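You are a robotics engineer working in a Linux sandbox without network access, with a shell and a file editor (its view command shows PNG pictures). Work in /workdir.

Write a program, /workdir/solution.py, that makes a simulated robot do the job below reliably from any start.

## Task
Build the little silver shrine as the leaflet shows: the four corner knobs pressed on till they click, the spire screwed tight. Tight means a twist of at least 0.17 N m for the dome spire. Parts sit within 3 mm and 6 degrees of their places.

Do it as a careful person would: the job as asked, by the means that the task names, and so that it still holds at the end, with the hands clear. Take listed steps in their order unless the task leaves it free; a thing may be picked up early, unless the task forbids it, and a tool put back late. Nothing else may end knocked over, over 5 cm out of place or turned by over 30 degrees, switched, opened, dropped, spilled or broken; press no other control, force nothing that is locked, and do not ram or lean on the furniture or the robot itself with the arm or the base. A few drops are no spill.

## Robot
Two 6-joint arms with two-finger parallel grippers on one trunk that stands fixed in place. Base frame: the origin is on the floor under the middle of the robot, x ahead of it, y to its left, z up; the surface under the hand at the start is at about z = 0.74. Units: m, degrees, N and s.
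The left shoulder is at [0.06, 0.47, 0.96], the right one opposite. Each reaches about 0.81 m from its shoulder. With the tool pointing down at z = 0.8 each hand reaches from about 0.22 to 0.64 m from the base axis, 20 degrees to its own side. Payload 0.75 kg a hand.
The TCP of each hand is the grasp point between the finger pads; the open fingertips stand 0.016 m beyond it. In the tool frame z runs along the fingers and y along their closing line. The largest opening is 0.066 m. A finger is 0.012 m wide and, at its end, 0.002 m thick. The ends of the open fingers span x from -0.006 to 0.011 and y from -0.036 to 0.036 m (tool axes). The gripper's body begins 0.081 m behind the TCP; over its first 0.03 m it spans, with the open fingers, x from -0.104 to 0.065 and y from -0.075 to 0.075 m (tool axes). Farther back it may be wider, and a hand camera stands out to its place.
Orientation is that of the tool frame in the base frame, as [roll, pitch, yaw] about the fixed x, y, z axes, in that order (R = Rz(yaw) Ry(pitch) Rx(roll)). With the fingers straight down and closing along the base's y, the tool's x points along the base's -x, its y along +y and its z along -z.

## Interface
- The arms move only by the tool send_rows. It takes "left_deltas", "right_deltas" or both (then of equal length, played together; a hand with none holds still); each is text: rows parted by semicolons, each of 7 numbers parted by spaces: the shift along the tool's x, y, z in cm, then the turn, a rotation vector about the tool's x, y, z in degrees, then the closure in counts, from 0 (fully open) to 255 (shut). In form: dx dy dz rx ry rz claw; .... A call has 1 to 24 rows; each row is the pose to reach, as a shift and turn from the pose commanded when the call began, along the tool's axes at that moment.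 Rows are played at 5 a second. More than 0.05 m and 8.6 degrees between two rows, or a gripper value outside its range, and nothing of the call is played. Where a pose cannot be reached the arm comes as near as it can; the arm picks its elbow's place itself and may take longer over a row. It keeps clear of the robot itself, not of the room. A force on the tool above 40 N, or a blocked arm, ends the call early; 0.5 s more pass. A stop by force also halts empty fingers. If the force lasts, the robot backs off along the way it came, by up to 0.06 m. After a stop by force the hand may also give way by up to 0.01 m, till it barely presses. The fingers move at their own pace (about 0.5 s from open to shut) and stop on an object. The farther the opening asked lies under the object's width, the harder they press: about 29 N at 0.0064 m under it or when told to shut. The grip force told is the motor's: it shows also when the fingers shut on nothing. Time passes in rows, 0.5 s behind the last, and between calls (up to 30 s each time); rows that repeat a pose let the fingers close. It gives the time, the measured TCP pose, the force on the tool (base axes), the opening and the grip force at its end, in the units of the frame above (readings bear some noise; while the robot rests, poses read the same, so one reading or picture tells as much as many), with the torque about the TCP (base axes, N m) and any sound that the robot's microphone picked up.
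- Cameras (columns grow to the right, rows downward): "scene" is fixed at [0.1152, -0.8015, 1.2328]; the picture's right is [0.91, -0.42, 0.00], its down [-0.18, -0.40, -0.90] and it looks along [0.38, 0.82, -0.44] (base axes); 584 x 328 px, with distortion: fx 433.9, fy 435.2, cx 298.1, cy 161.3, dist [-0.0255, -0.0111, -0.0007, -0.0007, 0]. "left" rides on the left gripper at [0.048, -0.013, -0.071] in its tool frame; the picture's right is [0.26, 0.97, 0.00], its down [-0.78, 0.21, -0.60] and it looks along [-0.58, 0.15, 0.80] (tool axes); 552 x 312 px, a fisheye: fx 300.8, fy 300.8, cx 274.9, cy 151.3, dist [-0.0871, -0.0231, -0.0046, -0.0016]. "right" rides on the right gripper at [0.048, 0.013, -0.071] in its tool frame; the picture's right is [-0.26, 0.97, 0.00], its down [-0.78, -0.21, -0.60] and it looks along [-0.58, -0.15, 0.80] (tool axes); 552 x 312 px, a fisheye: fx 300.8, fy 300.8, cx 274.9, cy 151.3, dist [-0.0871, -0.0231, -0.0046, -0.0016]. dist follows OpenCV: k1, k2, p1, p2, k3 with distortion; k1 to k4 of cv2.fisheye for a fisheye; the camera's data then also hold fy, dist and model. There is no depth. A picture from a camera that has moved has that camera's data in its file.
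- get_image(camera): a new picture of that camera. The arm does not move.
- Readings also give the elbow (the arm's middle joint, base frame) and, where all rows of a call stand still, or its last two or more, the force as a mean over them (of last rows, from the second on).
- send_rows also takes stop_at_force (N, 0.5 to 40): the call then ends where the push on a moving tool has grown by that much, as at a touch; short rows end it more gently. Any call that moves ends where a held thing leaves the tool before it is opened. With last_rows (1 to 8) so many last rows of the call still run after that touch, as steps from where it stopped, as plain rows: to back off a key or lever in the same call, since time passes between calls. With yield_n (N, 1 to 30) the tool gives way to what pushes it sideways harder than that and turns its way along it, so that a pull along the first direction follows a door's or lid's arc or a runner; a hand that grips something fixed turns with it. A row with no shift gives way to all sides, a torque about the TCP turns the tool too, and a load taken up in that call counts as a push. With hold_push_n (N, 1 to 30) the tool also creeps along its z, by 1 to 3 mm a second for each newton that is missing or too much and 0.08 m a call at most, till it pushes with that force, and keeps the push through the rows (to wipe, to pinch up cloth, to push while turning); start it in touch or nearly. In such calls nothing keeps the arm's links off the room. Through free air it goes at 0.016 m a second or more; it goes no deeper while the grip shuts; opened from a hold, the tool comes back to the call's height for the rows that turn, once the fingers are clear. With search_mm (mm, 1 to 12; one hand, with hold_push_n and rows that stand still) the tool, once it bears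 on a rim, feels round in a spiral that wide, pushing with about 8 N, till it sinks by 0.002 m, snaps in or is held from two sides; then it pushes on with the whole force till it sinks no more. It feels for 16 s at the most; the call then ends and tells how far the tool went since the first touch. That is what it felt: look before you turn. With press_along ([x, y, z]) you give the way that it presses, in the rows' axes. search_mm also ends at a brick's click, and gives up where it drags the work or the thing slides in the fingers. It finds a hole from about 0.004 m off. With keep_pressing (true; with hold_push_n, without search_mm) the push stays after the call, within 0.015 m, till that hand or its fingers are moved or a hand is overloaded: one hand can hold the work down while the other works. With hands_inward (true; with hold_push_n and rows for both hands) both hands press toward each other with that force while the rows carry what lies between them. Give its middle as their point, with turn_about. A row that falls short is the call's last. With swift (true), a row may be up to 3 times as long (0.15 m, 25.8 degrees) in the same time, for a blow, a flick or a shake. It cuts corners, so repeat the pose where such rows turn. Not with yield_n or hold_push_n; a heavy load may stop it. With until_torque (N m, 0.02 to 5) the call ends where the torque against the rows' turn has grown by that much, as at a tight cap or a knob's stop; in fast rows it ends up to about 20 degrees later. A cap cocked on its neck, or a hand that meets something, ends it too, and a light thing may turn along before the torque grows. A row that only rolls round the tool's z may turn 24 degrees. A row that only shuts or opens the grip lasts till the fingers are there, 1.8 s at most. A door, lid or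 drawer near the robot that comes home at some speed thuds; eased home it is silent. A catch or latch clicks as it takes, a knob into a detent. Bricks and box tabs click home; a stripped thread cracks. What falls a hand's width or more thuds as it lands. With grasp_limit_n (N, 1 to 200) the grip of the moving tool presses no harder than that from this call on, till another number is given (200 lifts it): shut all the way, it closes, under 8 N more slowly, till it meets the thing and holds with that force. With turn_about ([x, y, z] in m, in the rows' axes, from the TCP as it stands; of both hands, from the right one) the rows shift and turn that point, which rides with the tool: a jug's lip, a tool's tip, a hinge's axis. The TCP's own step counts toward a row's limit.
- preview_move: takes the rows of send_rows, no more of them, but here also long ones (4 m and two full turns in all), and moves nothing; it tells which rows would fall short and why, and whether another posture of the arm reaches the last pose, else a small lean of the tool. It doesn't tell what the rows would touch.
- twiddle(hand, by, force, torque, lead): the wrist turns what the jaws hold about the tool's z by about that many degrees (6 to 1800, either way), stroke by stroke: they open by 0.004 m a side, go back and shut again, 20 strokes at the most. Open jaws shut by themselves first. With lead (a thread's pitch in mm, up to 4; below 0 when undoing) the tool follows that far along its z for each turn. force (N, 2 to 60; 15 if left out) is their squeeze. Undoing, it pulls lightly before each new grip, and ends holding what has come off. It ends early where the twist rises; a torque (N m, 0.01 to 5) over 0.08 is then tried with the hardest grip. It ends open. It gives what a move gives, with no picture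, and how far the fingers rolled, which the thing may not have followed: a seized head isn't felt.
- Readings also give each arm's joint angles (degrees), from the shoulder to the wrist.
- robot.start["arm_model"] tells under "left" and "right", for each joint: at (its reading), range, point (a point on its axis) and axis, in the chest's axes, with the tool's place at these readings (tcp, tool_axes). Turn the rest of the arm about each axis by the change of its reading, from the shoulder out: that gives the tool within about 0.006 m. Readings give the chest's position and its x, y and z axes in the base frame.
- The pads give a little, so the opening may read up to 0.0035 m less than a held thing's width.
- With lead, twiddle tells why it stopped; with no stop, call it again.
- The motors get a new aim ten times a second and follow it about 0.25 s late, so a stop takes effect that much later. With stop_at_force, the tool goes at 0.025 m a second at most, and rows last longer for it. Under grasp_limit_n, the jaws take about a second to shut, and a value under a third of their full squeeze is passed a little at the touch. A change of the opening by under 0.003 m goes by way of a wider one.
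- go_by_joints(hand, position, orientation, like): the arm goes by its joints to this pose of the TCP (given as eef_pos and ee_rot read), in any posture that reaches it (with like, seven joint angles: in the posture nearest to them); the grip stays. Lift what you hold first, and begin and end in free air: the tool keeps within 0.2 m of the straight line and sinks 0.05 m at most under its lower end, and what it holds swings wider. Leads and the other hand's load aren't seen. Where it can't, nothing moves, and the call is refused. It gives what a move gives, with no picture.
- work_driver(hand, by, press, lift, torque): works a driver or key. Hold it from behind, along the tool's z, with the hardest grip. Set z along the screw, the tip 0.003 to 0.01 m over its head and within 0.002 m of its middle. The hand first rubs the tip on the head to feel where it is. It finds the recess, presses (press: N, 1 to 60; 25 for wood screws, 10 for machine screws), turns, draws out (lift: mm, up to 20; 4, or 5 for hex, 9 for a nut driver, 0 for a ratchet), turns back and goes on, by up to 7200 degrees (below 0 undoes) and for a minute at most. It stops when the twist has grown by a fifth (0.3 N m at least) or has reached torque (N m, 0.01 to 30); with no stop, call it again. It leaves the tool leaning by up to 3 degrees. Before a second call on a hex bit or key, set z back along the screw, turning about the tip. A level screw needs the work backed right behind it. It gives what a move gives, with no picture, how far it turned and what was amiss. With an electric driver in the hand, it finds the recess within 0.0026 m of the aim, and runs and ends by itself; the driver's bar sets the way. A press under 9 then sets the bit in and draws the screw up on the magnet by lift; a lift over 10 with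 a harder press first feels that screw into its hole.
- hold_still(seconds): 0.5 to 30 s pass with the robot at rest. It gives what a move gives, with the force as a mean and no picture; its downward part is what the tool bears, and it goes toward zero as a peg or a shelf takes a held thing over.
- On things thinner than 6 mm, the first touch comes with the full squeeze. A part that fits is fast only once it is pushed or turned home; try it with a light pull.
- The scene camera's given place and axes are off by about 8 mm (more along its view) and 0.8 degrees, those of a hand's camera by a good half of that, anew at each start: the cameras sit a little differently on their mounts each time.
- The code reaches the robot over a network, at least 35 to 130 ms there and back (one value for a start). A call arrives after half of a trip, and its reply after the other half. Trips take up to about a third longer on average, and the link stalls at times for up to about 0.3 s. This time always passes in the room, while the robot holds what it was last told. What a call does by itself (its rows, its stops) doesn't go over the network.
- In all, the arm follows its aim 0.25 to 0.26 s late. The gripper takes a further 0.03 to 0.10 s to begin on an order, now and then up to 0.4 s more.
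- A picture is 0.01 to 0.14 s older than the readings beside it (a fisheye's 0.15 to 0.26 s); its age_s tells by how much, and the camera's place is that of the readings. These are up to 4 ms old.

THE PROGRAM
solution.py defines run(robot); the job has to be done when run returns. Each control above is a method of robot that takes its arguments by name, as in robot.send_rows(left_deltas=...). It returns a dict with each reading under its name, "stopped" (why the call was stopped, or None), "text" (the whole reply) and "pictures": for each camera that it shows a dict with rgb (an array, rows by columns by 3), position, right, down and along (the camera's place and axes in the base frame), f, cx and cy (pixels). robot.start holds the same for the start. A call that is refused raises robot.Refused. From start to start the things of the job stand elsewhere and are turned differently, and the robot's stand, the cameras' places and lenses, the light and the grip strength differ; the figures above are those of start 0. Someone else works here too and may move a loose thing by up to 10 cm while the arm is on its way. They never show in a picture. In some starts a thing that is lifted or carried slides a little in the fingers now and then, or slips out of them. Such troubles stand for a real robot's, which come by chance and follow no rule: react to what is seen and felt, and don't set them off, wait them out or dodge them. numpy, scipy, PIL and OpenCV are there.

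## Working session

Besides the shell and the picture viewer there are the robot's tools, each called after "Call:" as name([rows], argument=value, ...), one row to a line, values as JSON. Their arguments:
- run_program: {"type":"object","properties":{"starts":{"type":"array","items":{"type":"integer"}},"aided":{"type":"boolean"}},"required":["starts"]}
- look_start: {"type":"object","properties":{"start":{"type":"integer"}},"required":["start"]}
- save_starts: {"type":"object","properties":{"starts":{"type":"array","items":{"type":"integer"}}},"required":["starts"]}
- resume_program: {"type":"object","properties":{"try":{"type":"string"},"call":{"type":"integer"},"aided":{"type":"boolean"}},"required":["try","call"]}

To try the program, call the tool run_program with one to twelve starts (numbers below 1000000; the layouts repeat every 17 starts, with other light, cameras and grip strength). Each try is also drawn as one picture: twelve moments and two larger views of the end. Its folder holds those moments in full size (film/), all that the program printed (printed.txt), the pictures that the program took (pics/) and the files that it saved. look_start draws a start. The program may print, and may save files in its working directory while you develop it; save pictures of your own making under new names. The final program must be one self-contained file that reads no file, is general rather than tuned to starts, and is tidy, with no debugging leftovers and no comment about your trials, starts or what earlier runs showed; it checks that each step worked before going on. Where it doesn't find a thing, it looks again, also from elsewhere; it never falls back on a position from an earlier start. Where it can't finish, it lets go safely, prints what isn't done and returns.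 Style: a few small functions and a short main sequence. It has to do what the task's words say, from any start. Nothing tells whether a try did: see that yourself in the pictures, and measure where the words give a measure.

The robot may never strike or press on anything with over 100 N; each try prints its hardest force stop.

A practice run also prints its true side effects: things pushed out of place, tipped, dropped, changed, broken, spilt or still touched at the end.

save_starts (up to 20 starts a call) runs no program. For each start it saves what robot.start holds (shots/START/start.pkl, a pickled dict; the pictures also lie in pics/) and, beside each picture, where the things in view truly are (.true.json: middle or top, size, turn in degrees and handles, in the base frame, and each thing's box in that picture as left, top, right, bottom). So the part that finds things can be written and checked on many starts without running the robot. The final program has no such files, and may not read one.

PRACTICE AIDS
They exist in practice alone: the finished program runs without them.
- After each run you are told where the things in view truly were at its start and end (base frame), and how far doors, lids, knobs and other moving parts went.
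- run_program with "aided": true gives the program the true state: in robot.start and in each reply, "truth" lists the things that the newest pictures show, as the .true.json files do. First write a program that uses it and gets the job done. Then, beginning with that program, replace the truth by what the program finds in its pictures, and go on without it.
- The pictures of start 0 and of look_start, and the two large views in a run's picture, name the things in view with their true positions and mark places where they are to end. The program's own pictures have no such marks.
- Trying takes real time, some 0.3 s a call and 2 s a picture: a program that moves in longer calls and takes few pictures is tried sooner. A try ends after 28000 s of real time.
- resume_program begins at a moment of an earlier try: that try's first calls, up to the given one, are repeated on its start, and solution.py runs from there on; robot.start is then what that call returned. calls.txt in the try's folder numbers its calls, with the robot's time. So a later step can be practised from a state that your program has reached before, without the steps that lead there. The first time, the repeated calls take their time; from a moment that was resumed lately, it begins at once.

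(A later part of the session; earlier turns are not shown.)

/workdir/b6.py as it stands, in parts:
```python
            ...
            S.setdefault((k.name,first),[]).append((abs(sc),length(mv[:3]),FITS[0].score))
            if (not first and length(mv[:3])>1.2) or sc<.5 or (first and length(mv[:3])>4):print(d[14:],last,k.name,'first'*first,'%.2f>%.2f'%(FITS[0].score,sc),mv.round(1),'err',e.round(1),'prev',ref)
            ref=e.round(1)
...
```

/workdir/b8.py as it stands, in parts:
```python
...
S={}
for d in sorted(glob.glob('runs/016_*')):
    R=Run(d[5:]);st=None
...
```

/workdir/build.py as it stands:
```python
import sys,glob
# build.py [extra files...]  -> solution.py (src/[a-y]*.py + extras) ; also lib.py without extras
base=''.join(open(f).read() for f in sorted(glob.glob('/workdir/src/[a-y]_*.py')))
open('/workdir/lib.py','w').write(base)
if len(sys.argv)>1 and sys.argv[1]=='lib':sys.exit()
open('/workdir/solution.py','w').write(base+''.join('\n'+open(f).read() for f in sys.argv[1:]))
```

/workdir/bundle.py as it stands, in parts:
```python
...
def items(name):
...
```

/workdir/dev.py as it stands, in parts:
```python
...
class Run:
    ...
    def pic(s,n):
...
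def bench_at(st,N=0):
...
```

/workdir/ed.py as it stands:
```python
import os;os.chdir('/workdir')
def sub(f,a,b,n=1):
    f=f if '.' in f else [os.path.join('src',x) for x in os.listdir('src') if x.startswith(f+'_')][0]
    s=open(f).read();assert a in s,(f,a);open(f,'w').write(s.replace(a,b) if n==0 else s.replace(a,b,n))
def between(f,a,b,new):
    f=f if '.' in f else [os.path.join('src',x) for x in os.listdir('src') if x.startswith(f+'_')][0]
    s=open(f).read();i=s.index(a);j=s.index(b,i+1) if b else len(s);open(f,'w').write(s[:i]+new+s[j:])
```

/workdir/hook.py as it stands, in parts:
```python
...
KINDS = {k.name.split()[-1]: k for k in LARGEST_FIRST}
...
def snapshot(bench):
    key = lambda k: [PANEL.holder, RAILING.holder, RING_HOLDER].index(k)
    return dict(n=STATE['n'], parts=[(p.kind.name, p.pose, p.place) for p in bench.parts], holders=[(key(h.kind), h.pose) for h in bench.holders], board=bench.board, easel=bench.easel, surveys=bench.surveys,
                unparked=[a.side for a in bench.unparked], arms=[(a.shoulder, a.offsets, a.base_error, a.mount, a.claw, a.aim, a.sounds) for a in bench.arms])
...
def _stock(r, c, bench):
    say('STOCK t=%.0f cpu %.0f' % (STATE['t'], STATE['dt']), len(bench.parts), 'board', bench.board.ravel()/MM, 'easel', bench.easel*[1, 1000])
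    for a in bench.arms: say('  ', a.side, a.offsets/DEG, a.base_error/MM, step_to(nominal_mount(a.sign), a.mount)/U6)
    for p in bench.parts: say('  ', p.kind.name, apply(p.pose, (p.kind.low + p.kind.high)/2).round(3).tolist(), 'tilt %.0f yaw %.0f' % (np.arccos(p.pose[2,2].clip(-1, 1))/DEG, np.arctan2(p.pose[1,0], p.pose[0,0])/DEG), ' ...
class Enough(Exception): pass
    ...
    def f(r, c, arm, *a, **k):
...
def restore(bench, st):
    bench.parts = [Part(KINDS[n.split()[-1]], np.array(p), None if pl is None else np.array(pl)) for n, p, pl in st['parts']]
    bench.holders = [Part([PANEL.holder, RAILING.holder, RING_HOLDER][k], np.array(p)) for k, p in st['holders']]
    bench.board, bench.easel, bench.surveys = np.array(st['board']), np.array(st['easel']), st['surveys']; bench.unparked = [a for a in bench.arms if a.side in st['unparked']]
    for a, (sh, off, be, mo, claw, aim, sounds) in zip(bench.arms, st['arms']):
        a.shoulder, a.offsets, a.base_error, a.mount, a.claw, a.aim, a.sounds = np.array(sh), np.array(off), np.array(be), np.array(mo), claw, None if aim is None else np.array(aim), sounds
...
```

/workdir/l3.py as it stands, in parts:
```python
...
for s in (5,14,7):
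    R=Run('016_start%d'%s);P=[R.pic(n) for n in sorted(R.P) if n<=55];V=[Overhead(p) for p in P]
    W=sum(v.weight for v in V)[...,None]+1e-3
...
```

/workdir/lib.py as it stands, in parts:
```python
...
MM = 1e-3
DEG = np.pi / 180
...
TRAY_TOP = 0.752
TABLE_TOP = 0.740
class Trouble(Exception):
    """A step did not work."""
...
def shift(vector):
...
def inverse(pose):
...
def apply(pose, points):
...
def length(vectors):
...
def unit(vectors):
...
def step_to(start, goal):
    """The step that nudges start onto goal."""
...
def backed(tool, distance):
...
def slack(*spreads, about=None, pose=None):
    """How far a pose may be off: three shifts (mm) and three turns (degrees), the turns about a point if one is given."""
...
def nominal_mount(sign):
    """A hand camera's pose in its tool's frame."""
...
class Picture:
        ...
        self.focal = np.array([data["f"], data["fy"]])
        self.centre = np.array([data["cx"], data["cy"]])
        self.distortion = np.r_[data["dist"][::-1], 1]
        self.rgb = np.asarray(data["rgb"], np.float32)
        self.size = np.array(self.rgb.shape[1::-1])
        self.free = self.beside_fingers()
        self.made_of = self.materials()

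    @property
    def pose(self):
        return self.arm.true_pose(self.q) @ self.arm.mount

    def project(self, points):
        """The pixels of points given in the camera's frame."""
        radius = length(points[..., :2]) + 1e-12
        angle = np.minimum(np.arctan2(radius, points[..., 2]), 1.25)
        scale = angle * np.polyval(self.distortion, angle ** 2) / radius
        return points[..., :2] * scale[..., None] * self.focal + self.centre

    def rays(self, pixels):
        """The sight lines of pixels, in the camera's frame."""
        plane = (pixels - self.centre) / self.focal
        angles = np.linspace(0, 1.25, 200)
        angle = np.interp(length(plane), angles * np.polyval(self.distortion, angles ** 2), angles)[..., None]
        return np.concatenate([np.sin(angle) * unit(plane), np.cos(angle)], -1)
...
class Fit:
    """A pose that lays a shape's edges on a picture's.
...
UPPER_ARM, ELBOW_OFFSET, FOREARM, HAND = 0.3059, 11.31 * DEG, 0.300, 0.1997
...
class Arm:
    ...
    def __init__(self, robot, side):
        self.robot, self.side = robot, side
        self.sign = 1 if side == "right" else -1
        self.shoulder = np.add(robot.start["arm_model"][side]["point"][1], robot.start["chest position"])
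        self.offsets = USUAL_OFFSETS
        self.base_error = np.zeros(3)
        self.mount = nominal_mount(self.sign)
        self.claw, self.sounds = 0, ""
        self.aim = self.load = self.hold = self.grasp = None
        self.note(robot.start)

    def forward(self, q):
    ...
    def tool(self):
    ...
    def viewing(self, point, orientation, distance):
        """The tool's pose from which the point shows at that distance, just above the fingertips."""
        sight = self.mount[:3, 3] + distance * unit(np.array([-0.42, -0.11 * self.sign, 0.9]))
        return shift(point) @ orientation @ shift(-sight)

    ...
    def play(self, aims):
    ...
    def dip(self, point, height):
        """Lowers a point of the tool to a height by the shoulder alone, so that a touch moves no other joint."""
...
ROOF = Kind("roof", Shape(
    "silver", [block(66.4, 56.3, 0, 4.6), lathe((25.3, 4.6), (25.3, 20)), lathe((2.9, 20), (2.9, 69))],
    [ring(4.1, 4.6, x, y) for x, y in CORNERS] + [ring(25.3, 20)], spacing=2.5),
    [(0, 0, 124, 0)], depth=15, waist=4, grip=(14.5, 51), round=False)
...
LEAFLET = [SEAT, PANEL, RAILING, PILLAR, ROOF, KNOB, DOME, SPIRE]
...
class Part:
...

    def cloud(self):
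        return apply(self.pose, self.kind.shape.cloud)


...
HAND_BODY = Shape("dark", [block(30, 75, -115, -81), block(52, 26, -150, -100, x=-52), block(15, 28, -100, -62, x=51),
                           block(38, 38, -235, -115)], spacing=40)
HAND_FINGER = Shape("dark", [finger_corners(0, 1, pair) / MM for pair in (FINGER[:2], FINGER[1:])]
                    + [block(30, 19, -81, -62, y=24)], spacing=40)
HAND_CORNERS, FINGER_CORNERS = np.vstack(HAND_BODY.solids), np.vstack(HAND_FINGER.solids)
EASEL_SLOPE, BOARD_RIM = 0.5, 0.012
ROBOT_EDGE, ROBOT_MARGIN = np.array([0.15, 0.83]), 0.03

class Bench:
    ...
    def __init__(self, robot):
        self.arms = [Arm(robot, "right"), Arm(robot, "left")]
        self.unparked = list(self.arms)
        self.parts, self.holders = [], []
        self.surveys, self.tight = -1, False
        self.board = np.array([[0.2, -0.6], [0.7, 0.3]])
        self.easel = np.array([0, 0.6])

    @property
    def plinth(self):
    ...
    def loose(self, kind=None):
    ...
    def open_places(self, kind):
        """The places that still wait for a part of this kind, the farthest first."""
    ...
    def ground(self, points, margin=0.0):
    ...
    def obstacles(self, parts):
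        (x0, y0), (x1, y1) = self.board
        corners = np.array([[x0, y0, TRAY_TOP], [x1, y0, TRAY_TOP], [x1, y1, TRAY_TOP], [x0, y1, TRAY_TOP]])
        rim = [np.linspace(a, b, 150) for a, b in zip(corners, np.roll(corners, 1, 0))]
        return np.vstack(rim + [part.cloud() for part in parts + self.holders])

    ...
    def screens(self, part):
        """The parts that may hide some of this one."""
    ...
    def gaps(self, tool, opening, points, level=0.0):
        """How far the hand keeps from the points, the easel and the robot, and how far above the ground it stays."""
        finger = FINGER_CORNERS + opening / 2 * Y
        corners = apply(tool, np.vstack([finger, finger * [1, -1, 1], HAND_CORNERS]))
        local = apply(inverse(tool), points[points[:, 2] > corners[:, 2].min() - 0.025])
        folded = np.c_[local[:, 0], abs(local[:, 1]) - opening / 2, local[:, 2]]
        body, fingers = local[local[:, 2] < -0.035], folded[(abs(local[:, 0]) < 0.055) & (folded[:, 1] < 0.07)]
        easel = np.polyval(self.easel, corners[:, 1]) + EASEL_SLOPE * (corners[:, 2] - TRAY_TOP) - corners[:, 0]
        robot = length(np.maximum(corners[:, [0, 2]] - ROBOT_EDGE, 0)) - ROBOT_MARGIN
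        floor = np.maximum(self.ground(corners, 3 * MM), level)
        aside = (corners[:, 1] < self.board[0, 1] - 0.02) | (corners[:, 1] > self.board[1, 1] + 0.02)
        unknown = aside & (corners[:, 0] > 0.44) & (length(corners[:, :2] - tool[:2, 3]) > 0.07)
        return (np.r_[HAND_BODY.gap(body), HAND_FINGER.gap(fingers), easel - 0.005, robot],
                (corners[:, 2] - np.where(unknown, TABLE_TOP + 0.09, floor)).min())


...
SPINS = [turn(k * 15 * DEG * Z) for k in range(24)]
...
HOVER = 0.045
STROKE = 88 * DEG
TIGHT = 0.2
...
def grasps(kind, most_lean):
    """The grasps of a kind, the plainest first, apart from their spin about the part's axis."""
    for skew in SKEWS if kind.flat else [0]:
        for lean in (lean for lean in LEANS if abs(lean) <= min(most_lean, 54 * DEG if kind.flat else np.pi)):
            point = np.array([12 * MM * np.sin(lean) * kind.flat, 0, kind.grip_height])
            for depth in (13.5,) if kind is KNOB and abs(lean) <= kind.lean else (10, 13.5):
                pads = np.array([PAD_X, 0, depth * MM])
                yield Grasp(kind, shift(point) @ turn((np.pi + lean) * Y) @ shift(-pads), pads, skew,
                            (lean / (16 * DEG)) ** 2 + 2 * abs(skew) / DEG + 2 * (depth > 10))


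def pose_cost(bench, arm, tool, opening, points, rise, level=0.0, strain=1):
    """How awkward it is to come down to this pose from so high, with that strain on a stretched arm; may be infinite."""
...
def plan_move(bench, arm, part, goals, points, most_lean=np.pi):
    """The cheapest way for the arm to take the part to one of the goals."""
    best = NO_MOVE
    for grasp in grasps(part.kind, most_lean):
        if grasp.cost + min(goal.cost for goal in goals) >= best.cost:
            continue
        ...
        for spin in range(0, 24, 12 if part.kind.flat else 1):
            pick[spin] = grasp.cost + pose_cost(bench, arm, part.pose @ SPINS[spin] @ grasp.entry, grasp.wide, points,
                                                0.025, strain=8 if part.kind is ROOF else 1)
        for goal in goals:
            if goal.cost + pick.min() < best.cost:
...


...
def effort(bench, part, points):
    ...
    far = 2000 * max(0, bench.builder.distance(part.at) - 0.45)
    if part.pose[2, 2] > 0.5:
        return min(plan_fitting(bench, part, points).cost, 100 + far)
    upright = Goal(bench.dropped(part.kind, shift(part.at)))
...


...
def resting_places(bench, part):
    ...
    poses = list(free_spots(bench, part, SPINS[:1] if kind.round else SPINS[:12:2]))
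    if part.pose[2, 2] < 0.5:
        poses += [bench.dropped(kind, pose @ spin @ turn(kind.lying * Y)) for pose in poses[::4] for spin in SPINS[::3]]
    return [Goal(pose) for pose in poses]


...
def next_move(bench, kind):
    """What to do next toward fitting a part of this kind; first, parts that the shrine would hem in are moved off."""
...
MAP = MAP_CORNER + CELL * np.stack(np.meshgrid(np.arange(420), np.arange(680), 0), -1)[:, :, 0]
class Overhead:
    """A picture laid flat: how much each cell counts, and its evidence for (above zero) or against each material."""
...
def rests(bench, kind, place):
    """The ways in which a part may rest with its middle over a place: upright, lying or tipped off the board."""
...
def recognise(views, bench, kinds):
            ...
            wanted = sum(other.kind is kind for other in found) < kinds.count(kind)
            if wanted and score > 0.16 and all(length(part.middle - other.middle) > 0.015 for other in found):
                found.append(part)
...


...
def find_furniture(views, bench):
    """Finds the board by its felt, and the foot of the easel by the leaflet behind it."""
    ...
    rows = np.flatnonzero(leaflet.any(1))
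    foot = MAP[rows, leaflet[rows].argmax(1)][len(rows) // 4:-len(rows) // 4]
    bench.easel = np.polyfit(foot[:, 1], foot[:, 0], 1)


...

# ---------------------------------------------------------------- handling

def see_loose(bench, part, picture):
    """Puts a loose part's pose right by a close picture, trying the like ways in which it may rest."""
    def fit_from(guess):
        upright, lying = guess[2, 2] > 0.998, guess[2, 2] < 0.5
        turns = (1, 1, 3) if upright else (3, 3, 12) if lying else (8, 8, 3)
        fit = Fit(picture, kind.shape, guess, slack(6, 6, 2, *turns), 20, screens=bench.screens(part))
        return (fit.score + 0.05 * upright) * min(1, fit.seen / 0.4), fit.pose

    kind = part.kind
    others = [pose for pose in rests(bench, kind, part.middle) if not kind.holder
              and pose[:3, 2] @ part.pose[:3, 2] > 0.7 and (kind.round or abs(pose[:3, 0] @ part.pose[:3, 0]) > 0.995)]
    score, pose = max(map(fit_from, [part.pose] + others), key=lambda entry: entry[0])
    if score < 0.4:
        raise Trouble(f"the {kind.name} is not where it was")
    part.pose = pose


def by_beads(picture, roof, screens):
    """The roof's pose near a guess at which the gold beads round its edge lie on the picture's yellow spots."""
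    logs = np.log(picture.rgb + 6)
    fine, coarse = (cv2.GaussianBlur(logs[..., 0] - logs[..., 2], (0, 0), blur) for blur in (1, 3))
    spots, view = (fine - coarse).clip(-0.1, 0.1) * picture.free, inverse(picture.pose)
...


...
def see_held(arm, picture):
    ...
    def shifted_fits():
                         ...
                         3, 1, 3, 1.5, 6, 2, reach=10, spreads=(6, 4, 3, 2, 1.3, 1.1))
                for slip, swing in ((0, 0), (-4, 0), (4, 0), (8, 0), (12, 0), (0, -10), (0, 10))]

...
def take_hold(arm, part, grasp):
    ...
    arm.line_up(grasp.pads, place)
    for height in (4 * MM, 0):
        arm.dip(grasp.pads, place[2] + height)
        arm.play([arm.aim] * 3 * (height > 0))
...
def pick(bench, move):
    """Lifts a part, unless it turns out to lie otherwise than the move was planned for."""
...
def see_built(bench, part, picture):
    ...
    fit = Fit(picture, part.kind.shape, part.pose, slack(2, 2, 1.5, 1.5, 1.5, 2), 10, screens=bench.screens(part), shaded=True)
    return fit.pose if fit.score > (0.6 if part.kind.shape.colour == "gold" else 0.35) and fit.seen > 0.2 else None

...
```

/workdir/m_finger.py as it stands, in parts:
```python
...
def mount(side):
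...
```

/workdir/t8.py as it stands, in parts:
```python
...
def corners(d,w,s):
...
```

View /workdir/v/a.png

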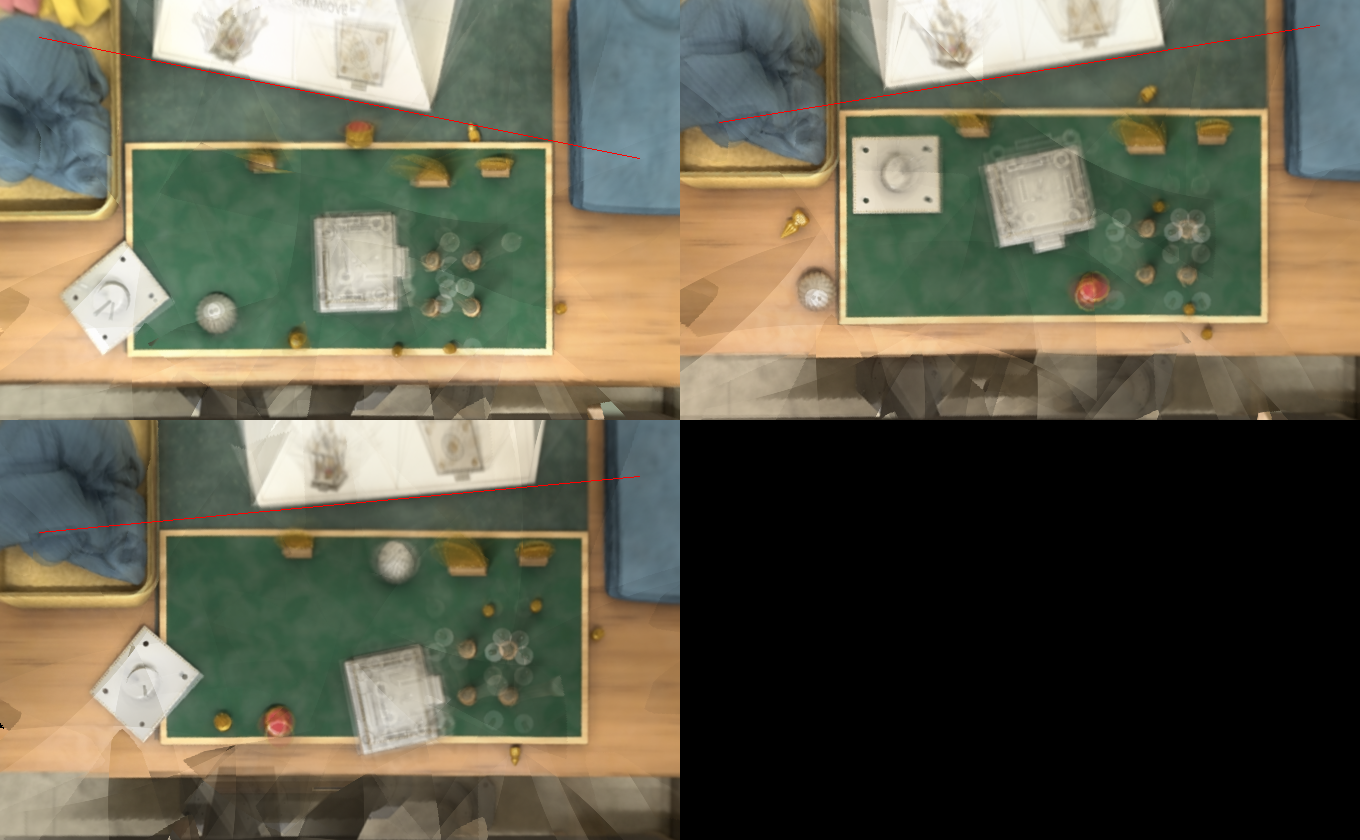

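```bash
cd /workdir; export OMP_NUM_THREADS=1; grep -h -A0 "out of reach" runs/01[1-6]_*/dev.txt | grep "#" | cut -c1-330; python3 - <<'EOF'
from dev import *
R=Run('016_start14');a=R.arms['right']
for q in ([84.6,38.3,85.2,-63.8,66.1,119.5],[84.2,43.4,84.4,-64.4,65.0,121.6]):
    T=a.forward(np.array(q)*DEG);print(T[:3,3]/MM,backed(T,HAND)[:3,3]/MM,apply(T,HAND_CORNERS).min(0)/MM)
l=[l for l in R.L if l['n']==479 and l['call']=='send_rows'][0];print(l['reply']['text'][:600]);print(l['reply']['right_elbow'],l['reply']['left_elbow'],l['reply']['left_eef_pos'])
EOF
python3 q3.py 016_start14 479 479 1 | wc -l
```

```text
[479]       # send_rows None ["right hand out of reach, approached as far as the arm can: row 14 (row 14: the arm would meet the robot's body; short by 0.01 m and 0.0 degrees)"]
[628]       # send_rows None ["right hand out of reach, approached as far as the arm can: row 20 (row 20: the arm would meet the robot's body; short by 0.011 m and 0.0 degrees)"]
[270.62  18.47 880.76] [105.37  11.01 992.64] [ 54.63 -62.08 859.31]
[273.37  16.41 839.33] [109.09  14.24 952.85] [ 58.34 -60.44 819.65]
time_s: 879.8
left_eef_pos: [0.2728, 0.4243, 1.0562]
left_ee_rot: [178.1, 1.0, 178.4]
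left_contact_force: [0.9, 0.4, -0.9]
left_wrist_torque: [-0.04, 0.0, 0.01]
left_gripper_width: 0.0659
left_grasp_force: 0.1
left_joint angles: [14.1, -27.3, 0.0, 116.9, -2.1, 89.8, 12.4]
left_elbow: [-0.0209, 0.4917, 1.2555]
right_eef_pos: [0.2735, 0.016, 0.839]
right_ee_rot: [177.8, 55.3, 178.0]
right_contact_force: [-1.2, -3.3, 4.3]
right_wrist_torque: [-0.1, 0.08, -0.09]
right_gripper_width: 0.032
right_grasp_force: 0.0
right_joint angles: [84.2, 43.5, 0.0, 84.3, -64.3, 65.0, 121.5]
right_elbow: [0.0861, -
[0.0861, -0.2185, 1.1348] [-0.0209, 0.4917, 1.2555] [0.2728, 0.4243, 1.0562]
13
```

View /workdir/start0/pics/000_scene.png

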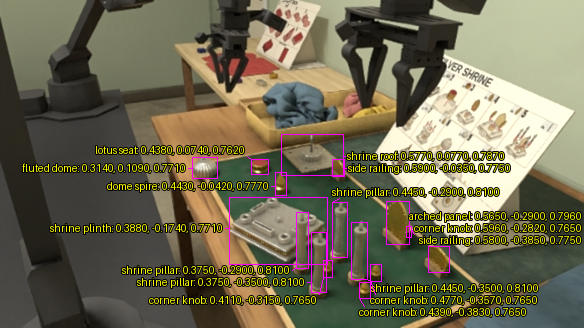

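```bash
cd /workdir; export OMP_NUM_THREADS=1; cat > e5.py <<'EOF'
from ed import *
sub('g','        self.easel = np.array([0, 0.6])\n','        self.easel, self.easel_ends = np.array([0, 0.6]), np.array([-0.6, 0.3])\n')
sub('g','''        return np.vstack(rim + [part''','''        feet = np.c_[np.polyval(self.easel, self.easel_ends), self.easel_ends, [TRAY_TOP] * 2]
        sides = [np.linspace(foot, foot + 0.3 * (EASEL_SLOPE * X + Z), 40) for foot in feet]
        return np.vstack(rim + sides + [part''')
sub('g','''        easel = np.polyval(self.easel, corners[:, 1]) + EASEL_SLOPE * (corners[:, 2] - TRAY_TOP) - corners[:, 0]
        robot = length(np.maximum(corners[:, [0, 2]] - ROBOT_EDGE, 0)) - ROBOT_MARGIN
        floor = np.maximum(self.ground(corners, 3 * MM), level)
        aside = (corners[:, 1] < self.board[0, 1] - 0.02) | (corners[:, 1] > self.board[1, 1] + 0.02)
        unknown = aside & (corners[:, 0] > 0.44) & (length(corners[:, :2] - tool[:2, 3]) > 0.07)
        return (np.r_[HAND_BODY.gap(body), HAND_FINGER.gap(fingers), easel - 0.005, robot],
                (corners[:, 2] - np.where(unknown, TABLE_TOP + 0.09, floor)).min())
''','''        x, y, z = corners.T
        easel = np.max([np.polyval(self.easel, y) + EASEL_SLOPE * (z - TRAY_TOP) - x,
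                        self.easel_ends[0] - y, y - self.easel_ends[1]], 0) - 0.005
        robot = np.minimum(length(np.maximum(corners[:, [0, 2]] - ROBOT_EDGE, 0)) - ROBOT_MARGIN,
                           np.maximum(x - TRUNK[0], abs(y) - TRUNK[1]))
        floor = np.maximum(self.ground(corners, 3 * MM), level)
        aside = (y < self.board[0, 1] - 0.02) | (y > self.board[1, 1] + 0.02)
        unknown = aside & (x > 0.44) & (length(corners[:, :2] - tool[:2, 3]) > 0.07)
        return (np.r_[HAND_BODY.gap(body), HAND_FINGER.gap(fingers), easel, robot],
                (z - np.where(unknown, TABLE_TOP + 0.09, floor)).min())
''')
sub('g','ROBOT_EDGE, ROBOT_MARGIN = np.array([0.15, 0.83]), 0.03','ROBOT_EDGE, ROBOT_MARGIN, TRUNK = np.array([0.15, 0.83]), 0.03, (0.085, 0.25)')
sub('i','''    foot = MAP[rows, leaflet[rows].argmax(1)][len(rows) // 4:-len(rows) // 4]
    bench.easel = np.polyfit(foot[:, 1], foot[:, 0], 1)
''','''    x, y, _ = MAP[rows, leaflet[rows].argmax(1)].T
    middle = slice(len(rows) // 4, -len(rows) // 4)
    bench.easel = np.polyfit(y[middle], x[middle], 1)
    bench.easel_ends = y[x < np.polyval(bench.easel, y) + 0.015][[0, -1]] + [-0.005, 0.005]
''')
sub('i','''all(length(part.middle - other.middle) > 0.015 for other in found):''','''all(other.gap(part.middle) > 5 * MM for other in found):''')
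sub('e','''    def cloud(self):
        return apply(self.pose, self.kind.shape.cloud)''','''    @property
    def lying(self):
        return self.pose[2, 2] < 0.5

    def cloud(self):
        return apply(self.pose, self.kind.shape.cloud)

    def gap(self, point):
        return self.kind.shape.gap(apply(inverse(self.pose), point[None]))[0]''')
sub('h','    if part.pose[2, 2] > 0.5:\n','    if not part.lying:\n')
sub('h','    if part.pose[2, 2] < 0.5:\n','    if part.lying:\n')
sub('h','''            point = np.array([12 * MM * np.sin(lean) * kind.flat, 0, kind.grip_height])
''','''            point = (kind.grip_height * Z + 12 * MM * np.sin(lean) * kind.flat * X
                     - 4 * MM * np.sin(lean) ** 2 * bool(kind.lying) * Z)
''')
sub('h','''            pick[spin] = grasp.cost + pose_cost(bench, arm, part.pose @ SPINS[spin] @ grasp.entry, grasp.wide, points,
                                                0.025, strain=8 if part.kind is ROOF else 1)
''','''            tool = part.pose @ SPINS[spin] @ grasp.entry
            if not (part.lying and abs(part.pose[:3, 2] @ tool[:3, :3] @ arm.sight) > END_ON):
                pick[spin] = grasp.cost + pose_cost(bench, arm, tool, grasp.wide, points, 0.025,
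                                                    strain=8 if part.kind is ROOF else 1)
''')
sub('h','''"""The cheapest way for the arm to take the part to one of the goals."""''','''"""The cheapest way for the arm to take the part to one of the goals; a lying part must not be seen end on."""''')
sub('h','STROKE = 88','END_ON = 0.8\nSTROKE = 88')
sub('d','''        self.mount = nominal_mount(self.sign)
''','''        self.mount = nominal_mount(self.sign)
        self.sight = unit(np.array([-0.42, -0.11 * self.sign, 0.9]))
''')
sub('d','''        sight = self.mount[:3, 3] + distance * unit(np.array([-0.42, -0.11 * self.sign, 0.9]))
        return shift(point) @ orientation @ shift(-sight)''','''        return shift(point) @ orientation @ shift(-self.mount[:3, 3] - distance * self.sight)''')
sub('k','''    for height in (4 * MM, 0):
''','''    for height in (4 * MM, -2 * MM * part.lying):
''')
sub('k','''for slip, swing in ((0, 0), (-4, 0), (4, 0), (8, 0), (12, 0), (0, -10), (0, 10))]''','''for slip, swing in [(slip, 0) for slip in range(-4, 13, 4)] + [(0, side * swing) for side in (-1, 1) for swing in (10, 25, 45)]]''')
between('k','def see_loose','def by_beads','''def see_loose(bench, part, picture):
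    """Puts a loose part's pose right by a close picture, trying the like ways in which it may rest, and then all."""
    def fit_from(guess):
        upright, lying = guess[2, 2] > 0.998, guess[2, 2] < 0.5
        turns = (1, 1, 3) if upright else (3, 3, 12) if lying else (8, 8, 3)
        fit = Fit(picture, kind.shape, guess, slack(6, 6, 2, *turns), 20, screens=bench.screens(part), shaded=True)
        return (fit.score + 0.05 * upright) * min(1, fit.seen / 0.4), fit.pose

    kind = part.kind
    others = [] if kind.holder else list(rests(bench, kind, part.middle))
    alike = [pose for pose in others
             if pose[:3, 2] @ part.pose[:3, 2] > 0.7 and (kind.round or abs(pose[:3, 0] @ part.pose[:3, 0]) > 0.995)]
    for guesses in ([part.pose] + alike, [part.pose] + others):
        score, pose = max(map(fit_from, guesses), key=lambda entry: entry[0])
        if score > CLEAR[kind.shape.colour] + 0.05:
            part.pose = pose
            return
    raise Trouble(f"the {kind.name} is not where it was")


''')
sub('k','fit.score > (0.6 if part.kind.shape.colour == "gold" else 0.35) and','fit.score > CLEAR[part.kind.shape.colour] and')
sub('k','handling\n\n','handling\n\nCLEAR = {"gold": 0.6, "silver": 0.35}\n\n\n')
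sub('hook.py',"easel=bench.easel,","easel=bench.easel, ends=bench.easel_ends,")
sub('hook.py',"    for a, (sh, off","    bench.easel_ends = np.array(st.get('ends', [-.6, .3]))\n    for a, (sh, off")
sub('hook.py',"bench.easel*[1, 1000])","bench.easel*[1, 1000], bench.easel_ends/MM)")
EOF
python3 e5.py; python3 build.py lib
cat > b9.py <<'EOF'
# see_loose replay: shaded version against the logged one and the truth
from dev import *
import lib
F=lib.Fit
class Spy(F):
    def __init__(s,*a,**k):F.__init__(s,*a,**k);FITS.append(s)
lib.Fit=Spy
S={}
for d in sorted(glob.glob('runs/016_*')):
    R=Run(d[5:]);st=None;last=0;E=[]
    b=bench_at([l for l in R.L if l['call']=='tag' and 'state' in l][1]['state']);find_furniture([Overhead(R.pic(n)) for n in sorted(R.P) if n<=55],b);print(d[9:],'ends',b.easel_ends/MM,'width',np.diff(b.easel_ends)/MM)
    for l in R.L:
        if l['call']=='tag' and 'state' in l:st=l['state'];fresh=True
        if l['call']=='tag' and l['name']=='fit' and l['who']=='fit_from' and length(l['pose'][:3,3])>.2 and l['pic']!=last:
            last=l['pic'];k=KINDS[l['kind'].split()[-1]];p=R.pic(last);b=bench_at(st);part=min(b.loose(k),key=lambda q:length(q.at-l['guess'][:3,3]));part.pose=l['guess']
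            old=max((m for m in R.L if m['call']=='tag' and m['name']=='fit' and m['pic']==last),key=lambda m:m['score']);FITS=[]
            try:see_loose(b,part,p);sc=[f.score for f in FITS if f.pose is part.pose][0]
            except Trouble:sc=-max(f.score for f in FITS)
            ch=step_to(old['pose'],part.pose)/np.repeat([MM,DEG],3);S.setdefault(k.name,[]).append(sc)
            if sc<0 or length(ch[:3])>1.5 or abs(old['pose'][:3,2]@part.pose[:3,2])<.998:print('  ',last,k.name,'%.2f>%.2f'%(old['score'],sc),ch.round(1),len(FITS),'tilt %.0f'%(np.arccos(part.pose[2,2])/DEG))
for k,v in S.items():print(k,len(v),np.percentile(np.abs(v),[0,10,50]))
EOF
python3 b9.py
```

```text
start12 ends [-345.5   84.5] width [430.]
   363 corner knob 0.00>-0.03 [0. 0. 0. 0. 0. 0.] 22 tilt 0
start14 ends [-372.5   57.5] width [430.]
   82 arched panel 0.63>0.80 [-2.2  1.6  0.2 -0.1  1.4  2.2] 1 tilt 0
   569 corner knob 0.76>-0.74 [-4.5  6.3 -0.4 -0.1 -0.1 13.3] 26 tilt 86
   571 corner knob 0.77>-0.83 [-0.8  0.8  0.7  0.3  0.1  0. ] 25 tilt 86
start15 ends [-410.    24.5] width [434.5]
start16 ends [-437.   -7.] width [430.]
start2 ends [-371.    66.5] width [437.5]
   92 arched panel 0.76>0.86 [-0.6  2.8  0.5  0.   0.3  1.3] 1 tilt 0
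start3 ends [-354.5   72.5] width [427.]
start4 ends [-455.   -23.5] width [431.5]
start5 ends [-294.5  137. ] width [431.5]
   59 lotus seat 0.59>0.65 [ 1.1  1.  -2.5  1.8 -3.6  0.5] 5 tilt 33
   84 arched panel 0.67>0.90 [-1.7  1.9  0.9  0.1  1.   1.6] 1 tilt 1
   524 corner knob 0.22>0.74 [ -9.6  -2.2   6.5 -12.6  85.5  13.9] 22 tilt 86
start6 ends [-398.    36.5] width [434.5]
start7 ends [-452.   -17.5] width [434.5]
   449 corner knob 0.37>0.67 [ 1.4 -1.6 -1.1  0.  -0.1 -7. ] 5 tilt 84
   496 corner knob 0.50>0.73 [-1.9  1.8  1.2 -0.  -1.   9.2] 6 tilt 86
   498 corner knob 0.37>0.65 [-2.6  4.7  2.2 -0.1 -1.2 20.9] 5 tilt 85
   547 corner knob 0.37>0.67 [-4.5  4.5  2.2 -0.1 -0.8 20.2] 5 tilt 86
lotus seat 11 [0.65 0.69 0.84]
arched panel 11 [0.78 0.8  0.87]
side railing 18 [0.66 0.75 0.83]
pillar 36 [0.81 0.84 0.88]
roof 14 [0.63 0.69 0.81]
corner knob 51 [0.03 0.67 0.89]
dome 7 [0.59 0.59 0.65]
spire 8 [0.77 0.83 0.87]
```

```bash
cd /workdir; export OMP_NUM_THREADS=1; python3 - <<'EOF'
from ed import *
sub('k','score > CLEAR[kind.shape.colour] + 0.05:','score > max(CLEAR[kind.shape.colour], 0.45):')
EOF
python3 build.py lib
cat > l4.py <<'EOF'
# plan chains for the lying knobs and spires, from real checkpoints
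from dev import *
import sys
def chain_(b,k):
    for _ in range(4):
        t0=time.time()
        try:m=next_move(b,k.kind)
        except Trouble as e:print('    ',e);return
        T=m.part.pose@m.grasp.tool
        print('    ',m.arm.side,(m.part.at/MM).round(),'->',(m.goal.pose[:3,3]/MM).round(),'up' if m.goal.pose[2,2]>.5 else 'lying yaw %.0f'%(np.arctan2(m.goal.pose[1,2],m.goal.pose[0,2])/DEG),'cost %.1f lean %.0f tilt %.0f depth %.1f'%(m.cost,np.arccos(-m.grasp.tool[2,2])/DEG,np.arccos(-T[2,2])/DEG,m.grasp.pads[2]/MM),'%.0fs'%(time.time()-t0),flush=True)
        if m.goal.base:return
        m.part.pose=m.goal.pose
for s,n,kind in [(int(a.split(':')[0]),int(a.split(':')[1]),KINDS[a.split(':')[2]]) for a in sys.argv[1:]]:
    R=Run('016_start%d'%s);b=bench_at([l for l in R.L if l['call']=='tag' and 'state' in l and l['n']<=n][-1]['state'],s)
    find_furniture([Overhead(R.pic(n)) for n in sorted(R.P) if n<=55],b)
    k=[p for p in b.loose(kind) if p.lying][-1 if s!=5 else 0]
    for K in LEAFLET[:LEAFLET.index(kind)+1]:
        for p in b.loose(K):
            if p is not k and len(b.open_places(K))>(K is kind):p.place=b.open_places(K)[0];p.pose=b.plinth.pose@p.place
    print(s,kind.name,(k.at/MM).round(),k.pose[:3,2]);chain_(b,k)
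EOF
(python3 l4.py 7:424:knob 14:453:knob 5:621:knob > o1.txt 2>&1 &  python3 l4.py 4:100:knob 14:453:spire 2:100:spire > o2.txt 2>&1; wait); cat o1.txt o2.txt
```

```text
7 corner knob [ 298. -412.  748.] [-1.    0.    0.07]
     right [ 298. -412.  748.] -> [ 330. -497.  760.] lying yaw 45 cost 1118.6 lean 76 tilt 18 depth 13.5 8s
     right [ 330. -497.  760.] -> [370. -17. 752.] up cost 22.5 lean 43 tilt 43 depth 13.5 12s
     right [370. -17. 752.] -> [ 332. -275.  882.] up cost 5.5 lean 0 tilt 0 depth 13.5 1s
14 corner knob [ 641. -337.  747.] [ 0.71 -0.7   0.07]
     right [ 641. -337.  747.] -> [330. -86. 760.] lying yaw -90 cost 1137.1 lean 90 tilt 4 depth 13.5 9s
     right [330. -86. 760.] -> [370. -16. 752.] up cost 23.3 lean 43 tilt 43 depth 13.5 10s
     right [370. -16. 752.] -> [ 463. -226.  882.] up cost 5.5 lean 0 tilt 0 depth 13.5 1s
5 corner knob [ 581. -354.  748.] [0.94 0.34 0.07]
     right [ 581. -354.  748.] -> [ 311. -445.  760.] lying yaw 45 cost 1122.9 lean 76 tilt 18 depth 13.5 8s
     right [ 311. -445.  760.] -> [311. -35. 752.] up cost 22.0 lean 37 tilt 49 depth 13.5 10s
     right [311. -35. 752.] -> [ 348. -211.  883.] up cost 5.5 lean 0 tilt 0 depth 13.5 1s
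4 corner knob [ 367. -522.  748.] [ 0.17 -0.98  0.07]
     right [ 367. -522.  748.] -> [305.  10. 760.] lying yaw -90 cost 1098.0 lean 76 tilt 10 depth 13.5 9s
     right [305.  10. 760.] -> [305.  10. 752.] up cost 19.6 lean 37 tilt 49 depth 13.5 11s
     right [305.  10. 752.] -> [ 429. -188.  876.] up cost 5.6 lean 0 tilt 0 depth 13.5 1s
14 spire [469. 174. 754.] [-0.76  0.64 -0.14]
     left [469. 174. 754.] -> [335.  19. 766.] lying yaw -90 cost 1148.7 lean 90 tilt 17 depth 10.0 10s
     right [335.  19. 766.] -> [335. -21. 752.] up cost 25.4 lean 48 tilt 50 depth 13.5 10s
     right [335. -21. 752.] -> [ 489. -172.  938.] up cost 2.6 lean 0 tilt 0 depth 13.5 1s
2 spire [443. 196. 754.] [-0.17  0.98 -0.14]
     left [443. 196. 754.] -> [375. -12. 766.] lying yaw -135 cost 1124.7 lean 90 tilt 17 depth 13.5 7s
     right [375. -12. 766.] -> [335.   8. 752.] up cost 20.1 lean 43 tilt 55 depth 13.5 10s
     right [335.   8. 752.] -> [ 446. -152.  937.] up cost 2.2 lean 0 tilt 0 depth 13.5 1s
```

```bash
cd /workdir; export OMP_NUM_THREADS=1; cat dry_all.sh; wc -l dry.py; python3 -m pyflakes lib.py 2>/dev/null | head; timeout 560 bash dry_all.sh 2>&1 | tail -40 | cut -c1-200
```

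```text
export OMP_NUM_THREADS=1
seq 0 16 | xargs -P2 -I{} sh -c 'python3 dry.py {} > /tmp/dry{}.out 2>&1'
for n in $(seq 0 16); do echo "--- $n $(tr '\n' ' ' < /tmp/dry$n.out | cut -c1-400)"; grep -E "down|holder|!!" /tmp/d$n/dev.txt | grep -E "==|!!" | cut -c1-150; done
52 dry.py
[195] == roof left down from [577.  77. 752.] to [350.  -5. 752.] cost 5.1 skew 0 lean 24/24 t=411 cpu 6
--- 1 The shrine is built. cpu 55 calls 403 t 808.1000000000028 
[322] == spire left down from [352. 171. 753.] to [313.   8. 766.] cost 1120.7 skew 0 lean 90/8 t=643 cpu 9
[340] == spire right down from [312.  10. 766.] to [313. -32. 752.] cost 19.6 skew 0 lean 48/50 t=682 cpu 11
--- 2 The shrine is built. cpu 47 calls 403 t 815.7000000000032 
[294] == dome left down from [320. 182. 750.] to [349.  -6. 752.] cost 5.6 skew 0 lean 8/20 t=603 cpu 7
[340] == spire left down from [459. 206. 754.] to [333. -22. 752.] cost 24.5 skew 0 lean 48/53 t=687 cpu 8
--- 3 The shrine is built. cpu 52 calls 419 t 850.7000000000037 
[111] == spire right down from [486. -31. 752.] to [ 373. -442.  752.] cost 7.4 skew 0 lean 16/16 t=249 cpu 7
[209] == roof left down from [566.  75. 752.] to [350.  -5. 752.] cost 4.5 skew 0 lean 24/24 t=436 cpu 5
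[330] == dome left down from [294.  83. 751.] to [349.  -6. 752.] cost 5.7 skew 0 lean 8/21 t=683 cpu 9
--- 4 Trouble: no corner knob was found within reach cpu 42 calls 258 t 524.9999999999982 second stock 
[256] !! in next_move Trouble('no corner knob was found within reach')
--- 5 Trouble: no corner knob was found within reach cpu 53 calls 298 t 613.7999999999996 second stock 
[196] == roof left down from [341. 195. 750.] to [410.  -5. 752.] cost 1.5 skew 0 lean 8/4 t=410 cpu 8
[296] !! in next_move Trouble('no corner knob was found within reach')
--- 6 The shrine is built. cpu 39 calls 408 t 836.4000000000038 
[211] == roof left down from [575.  85. 752.] to [400. -35. 752.] cost 5.7 skew 0 lean 24/24 t=444 cpu 5
--- 7 Trouble: no corner knob was found within reach cpu 43 calls 293 t 596.6999999999994 second stock 
[192] == roof left down from [392. 149. 750.] to [400. -25. 752.] cost 3.1 skew 0 lean 16/20 t=396 cpu 7
[291] !! in next_move Trouble('no corner knob was found within reach')
--- 8 The shrine is built. cpu 41 calls 387 t 784.3000000000026 
[325] == spire left down from [572.  63. 752.] to [313.  -2. 752.] cost 10.1 skew 0 lean 24/24 t=658 cpu 7
--- 9 The shrine is built. cpu 59 calls 388 t 782.400000000003 
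[113] == roof left down from [475.  85. 752.] to [370.  55. 752.] cost 2.6 skew 0 lean 8/8 t=262 cpu 7
--- 10 The shrine is built. cpu 59 calls 364 t 722.6000000000022 
--- 11 The shrine is built. cpu 63 calls 403 t 803.9000000000036 
[195] == roof left down from [532.  79. 752.] to [310.  25. 752.] cost 2.2 skew 0 lean 16/16 t=405 cpu 10
[314] == dome left down from [279. 200. 740.] to [309.   4. 752.] cost 4.2 skew 0 lean 0/0 t=639 cpu 9
--- 12 The shrine is built. cpu 50 calls 385 t 777.7000000000025 
[295] == dome left down from [439. 208. 740.] to [349.   4. 752.] cost 5.8 skew 0 lean 8/8 t=602 cpu 11
--- 13 LIMIT 2 left [-58.49  49.71  24.71   0.08 104.22 -58.37] LIMIT 2 left [-58.49  48.66  26.41   0.08 103.41 -58.37] LIMIT 2 left [-58.49  47.61  28.11   0.08 102.6  -58.37] The shrine is built. c
[192] == roof left down from [475.  85. 752.] to [300.   5. 752.] cost 0.5 skew 0 lean 8/8 t=402 cpu 9
[309] == dome left down from [352. 194. 747.] to [319.  -6. 752.] cost 5.8 skew 0 lean 0/16 t=626 cpu 8
--- 14 Trouble: no corner knob was found within reach cpu 35 calls 275 t 549.0999999999987 second stock 
[273] !! in next_move Trouble('no corner knob was found within reach')
--- 15 The shrine is built. cpu 44 calls 400 t 802.6000000000032 
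[337] == spire left down from [418. 141. 740.] to [373. -12. 752.] cost 4.0 skew 0 lean 8/8 t=676 cpu 4
--- 16 The shrine is built. cpu 35 calls 385 t 763.3000000000027 
[323] == spire left down from [291. 111. 740.] to [333. -12. 752.] cost 3.2 skew 0 lean 0/0 t=641 cpu 5
```

```bash
cd /workdir; cp -r src src_ctx10a; python3 build.py hook.py; python3 -c "import ast;ast.parse(open('solution.py').read())"
```

```text
(no output)
```

Call:
run_program(starts=[34,35,21,22,23,24,42,43,44,45,47,31], aided=true)

```text
start 34: the simulator could not run this start; take another

start 35: the simulator could not run this start; take another

start 21: the simulator could not run this start; take another

start 22: the program crashed; ended at 126 s after 61 calls; force stops 0; side effects: none; picture: runs/017_start22/film.png
truly, at the start (base frame, m): shrine plinth middle [0.391, -0.183, 0.771], turned 2.0 degrees; lotus seat middle [0.582, -0.179, 0.759], turned 178.0 degrees; arched panel middle [0.515, -0.29, 0.796], turned -90.0 degrees; side railing middle [0.53, -0.385, 0.775], turned -90.0 degrees; side railing middle [0.54, -0.035, 0.775], turned -90.0 degrees; shrine pillar middle [0.325, -0.29, 0.81], turned -90.0 degrees; shrine pillar middle [0.325, -0.35, 0.81], turned -90.0 degrees; shrine pillar middle [0.395, -0.29, 0.81], turned -90.0 degrees; shrine pillar middle [0.395, -0.35, 0.81], turned -90.0 degrees; shrine roof middle [0.344, 0.192, 0.784], turned -52.0 degrees; fluted dome middle [0.316, 0.034, 0.771], turned 170.0 degrees; corner knob middle [0.265, -0.318, 0.765], turned -105.0 degrees; corner knob middle [0.592, -0.349, 0.748], turned 110.0 degrees; corner knob middle [0.263, -0.235, 0.765], turned 2.0 degrees; corner knob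 middle [0.325, -0.483, 0.753], turned 19.0 degrees; dome spire middle [0.278, -0.083, 0.777], turned 40.0 degrees
truly, at the end (base frame, m): shrine plinth middle [0.391, -0.183, 0.771], turned 2.0 degrees; lotus seat middle [0.582, -0.179, 0.759], turned 178.0 degrees; arched panel middle [0.515, -0.29, 0.796], turned -90.0 degrees; side railing middle [0.53, -0.385, 0.775], turned -90.0 degrees; side railing middle [0.54, -0.035, 0.775], turned -90.0 degrees; shrine pillar middle [0.325, -0.29, 0.81], turned -90.0 degrees; shrine pillar middle [0.325, -0.35, 0.81], turned -90.0 degrees; shrine pillar middle [0.395, -0.29, 0.81], turned -90.0 degrees; shrine pillar middle [0.395, -0.35, 0.81], turned -90.0 degrees; shrine roof middle [0.344, 0.192, 0.784], turned -52.0 degrees; fluted dome middle [0.316, 0.034, 0.771], turned 170.0 degrees; corner knob middle [0.265, -0.318, 0.765], turned -105.0 degrees; corner knob middle [0.263, -0.235, 0.765], turned 2.0 degrees; corner knob middle [0.325, -0.483, 0.753], turned 19.0 degrees; dome spire middle [0.278, -0.083, 0.777], turned 40.0 degrees; green work board middle [0.415, -0.15, 0.753], turned -90.0 degrees
cpu 110 calls 61 t 126.3
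Traceback (most recent call last):
  File "solution.py", line 1902, in run
    try: _run(Tap(robot))
         ~~~~^^^^^^^^^^^^
  File "solution.py", line 1777, in run
    build(bench)
    ~~~~~^^^^^^^
  File "solution.py", line 1746, in build
    carry_out(bench, next_move(bench, kind))
    ~~~~~~~~~^^^^^^^^^^^^^^^^^^^^^^^^^^^^^^^
  File "solution.py", line 1829, in g
    try: r = f(*a, **k)
             ~^^^^^^^^^
  File "solution.py", line 1627, in carry_out
    if not pick(bench, move):
           ~~~~^^^^^^^^^^^^^
  File "solution.py", line 1829, in g
    try: r = f(*a, **k)
             ~^^^^^^^^^
  File "solution.py", line 1480, in pick
    take_hold(arm, part, move.grasp)
    ~~~~~~~~~^^^^^^^^^^^^^^^^^^^^^^^
  File "solution.py", line 1829, in g
    try: r = f(*a, **k)
             ~^^^^^^^^^
  File "solution.py", line 1445, in take_hold
    arm.play([arm.aim] * 3 * (height > 0))
             ~~~~~~~~~~~~~~^~~~~~~~~~~~~~
TypeError: can't multiply sequence by non-int of type 'numpy.bool'

start 23: the simulator could not run this start; take another

start 24: the simulator could not run this start; take another

start 42: the simulator could not run this start; take another

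start 43: the simulator could not run this start; take another

start 44: the simulator could not run this start; take another

start 45: the simulator could not run this start; take another

start 47: the simulator could not run this start; take another

start 31: the simulator could not run this start; take another
```

```bash
cd /workdir; python3 - <<'EOF'
from ed import *
sub('k','''    for height in (4 * MM, -2 * MM * part.lying):
        arm.dip(grasp.pads, place[2] + height)
        arm.play([arm.aim] * 3 * (height > 0))
''','''    arm.dip(grasp.pads, place[2] + 4 * MM)
    arm.play([arm.aim] * 3)
    arm.dip(grasp.pads, place[2] - 2 * MM * part.lying)
''')
import numpy;print(numpy.__version__)
EOF
python3 build.py hook.py; ls runs | tail -14; ls runs/017_start22 | head -5; free -m | head -2; df -h /workdir | tail -1; du -sh runs
```

```text
2.3.5
016_start6
016_start7
017_start21
017_start22
017_start23
017_start24
017_start31
017_start34
017_start35
017_start42
017_start43
017_start44
017_start45
017_start47
calls.txt
dev.txt
film
film.png
log.pkl
               total        used        free      shared  buff/cache   available
Mem:            3987         354        3617          13         233        3632
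/dev/vda        252G  4.5G   77G   6% /
2.5G	runs
```

```bash
cd /workdir; ls -la runs/017_start21 runs/017_start34 runs/017_start31 | head -30; tail -3 runs/017_start21/calls.txt 2>/dev/null | cut -c1-200
```

```text
runs/017_start21:
total 6312
drwxr-xr-x  4 agent agent   4096 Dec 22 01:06 .
drwxr-xr-x 65 agent agent   4096 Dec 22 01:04 ..
drwxr-xr-x  2 agent agent   4096 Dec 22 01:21 .link
-rw-r--r--  1 agent agent   1893 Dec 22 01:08 dev.txt
-rw-r--r--  1 agent agent 257007 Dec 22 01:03 p0000_left.png
-rw-r--r--  1 agent agent 254555 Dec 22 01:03 p0000_right.png
-rw-r--r--  1 agent agent 295593 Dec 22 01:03 p0000_scene.png
-rw-r--r--  1 agent agent 227481 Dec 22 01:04 p0005_right.png
-rw-r--r--  1 agent agent 241080 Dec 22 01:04 p0007_right.png
-rw-r--r--  1 agent agent 255314 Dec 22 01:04 p0009_right.png
-rw-r--r--  1 agent agent 246825 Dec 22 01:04 p0011_right.png
-rw-r--r--  1 agent agent 259379 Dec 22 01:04 p0013_right.png
-rw-r--r--  1 agent agent 252991 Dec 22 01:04 p0015_right.png
-rw-r--r--  1 agent agent 239642 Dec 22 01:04 p0017_right.png
-rw-r--r--  1 agent agent 220581 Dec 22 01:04 p0019_right.png
-rw-r--r--  1 agent agent 247531 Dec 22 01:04 p0021_right.png
-rw-r--r--  1 agent agent 259413 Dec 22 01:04 p0023_right.png
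-rw-r--r--  1 agent agent 261534 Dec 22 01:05 p0025_right.png
-rw-r--r--  1 agent agent 246897 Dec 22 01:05 p0027_right.png
-rw-r--r--  1 agent agent 246747 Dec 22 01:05 p0029_right.png
-rw-r--r--  1 agent agent 253092 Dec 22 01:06 p0033_left.png
-rw-r--r--  1 agent agent 269216 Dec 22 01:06 p0035_left.png
-rw-r--r--  1 agent agent 259057 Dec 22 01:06 p0037_left.png
-rw-r--r--  1 agent agent 247827 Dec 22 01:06 p0039_left.png
-rw-r--r--  1 agent agent 259765 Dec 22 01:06 p0041_left.png
-rw-r--r--  1 agent agent 248140 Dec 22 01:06 p0043_left.png
-rw-r--r--  1 agent agent 253432 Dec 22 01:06 p0045_left.png
-rw-r--r--  1 agent agent 232200 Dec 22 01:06 p0047_left.png
```

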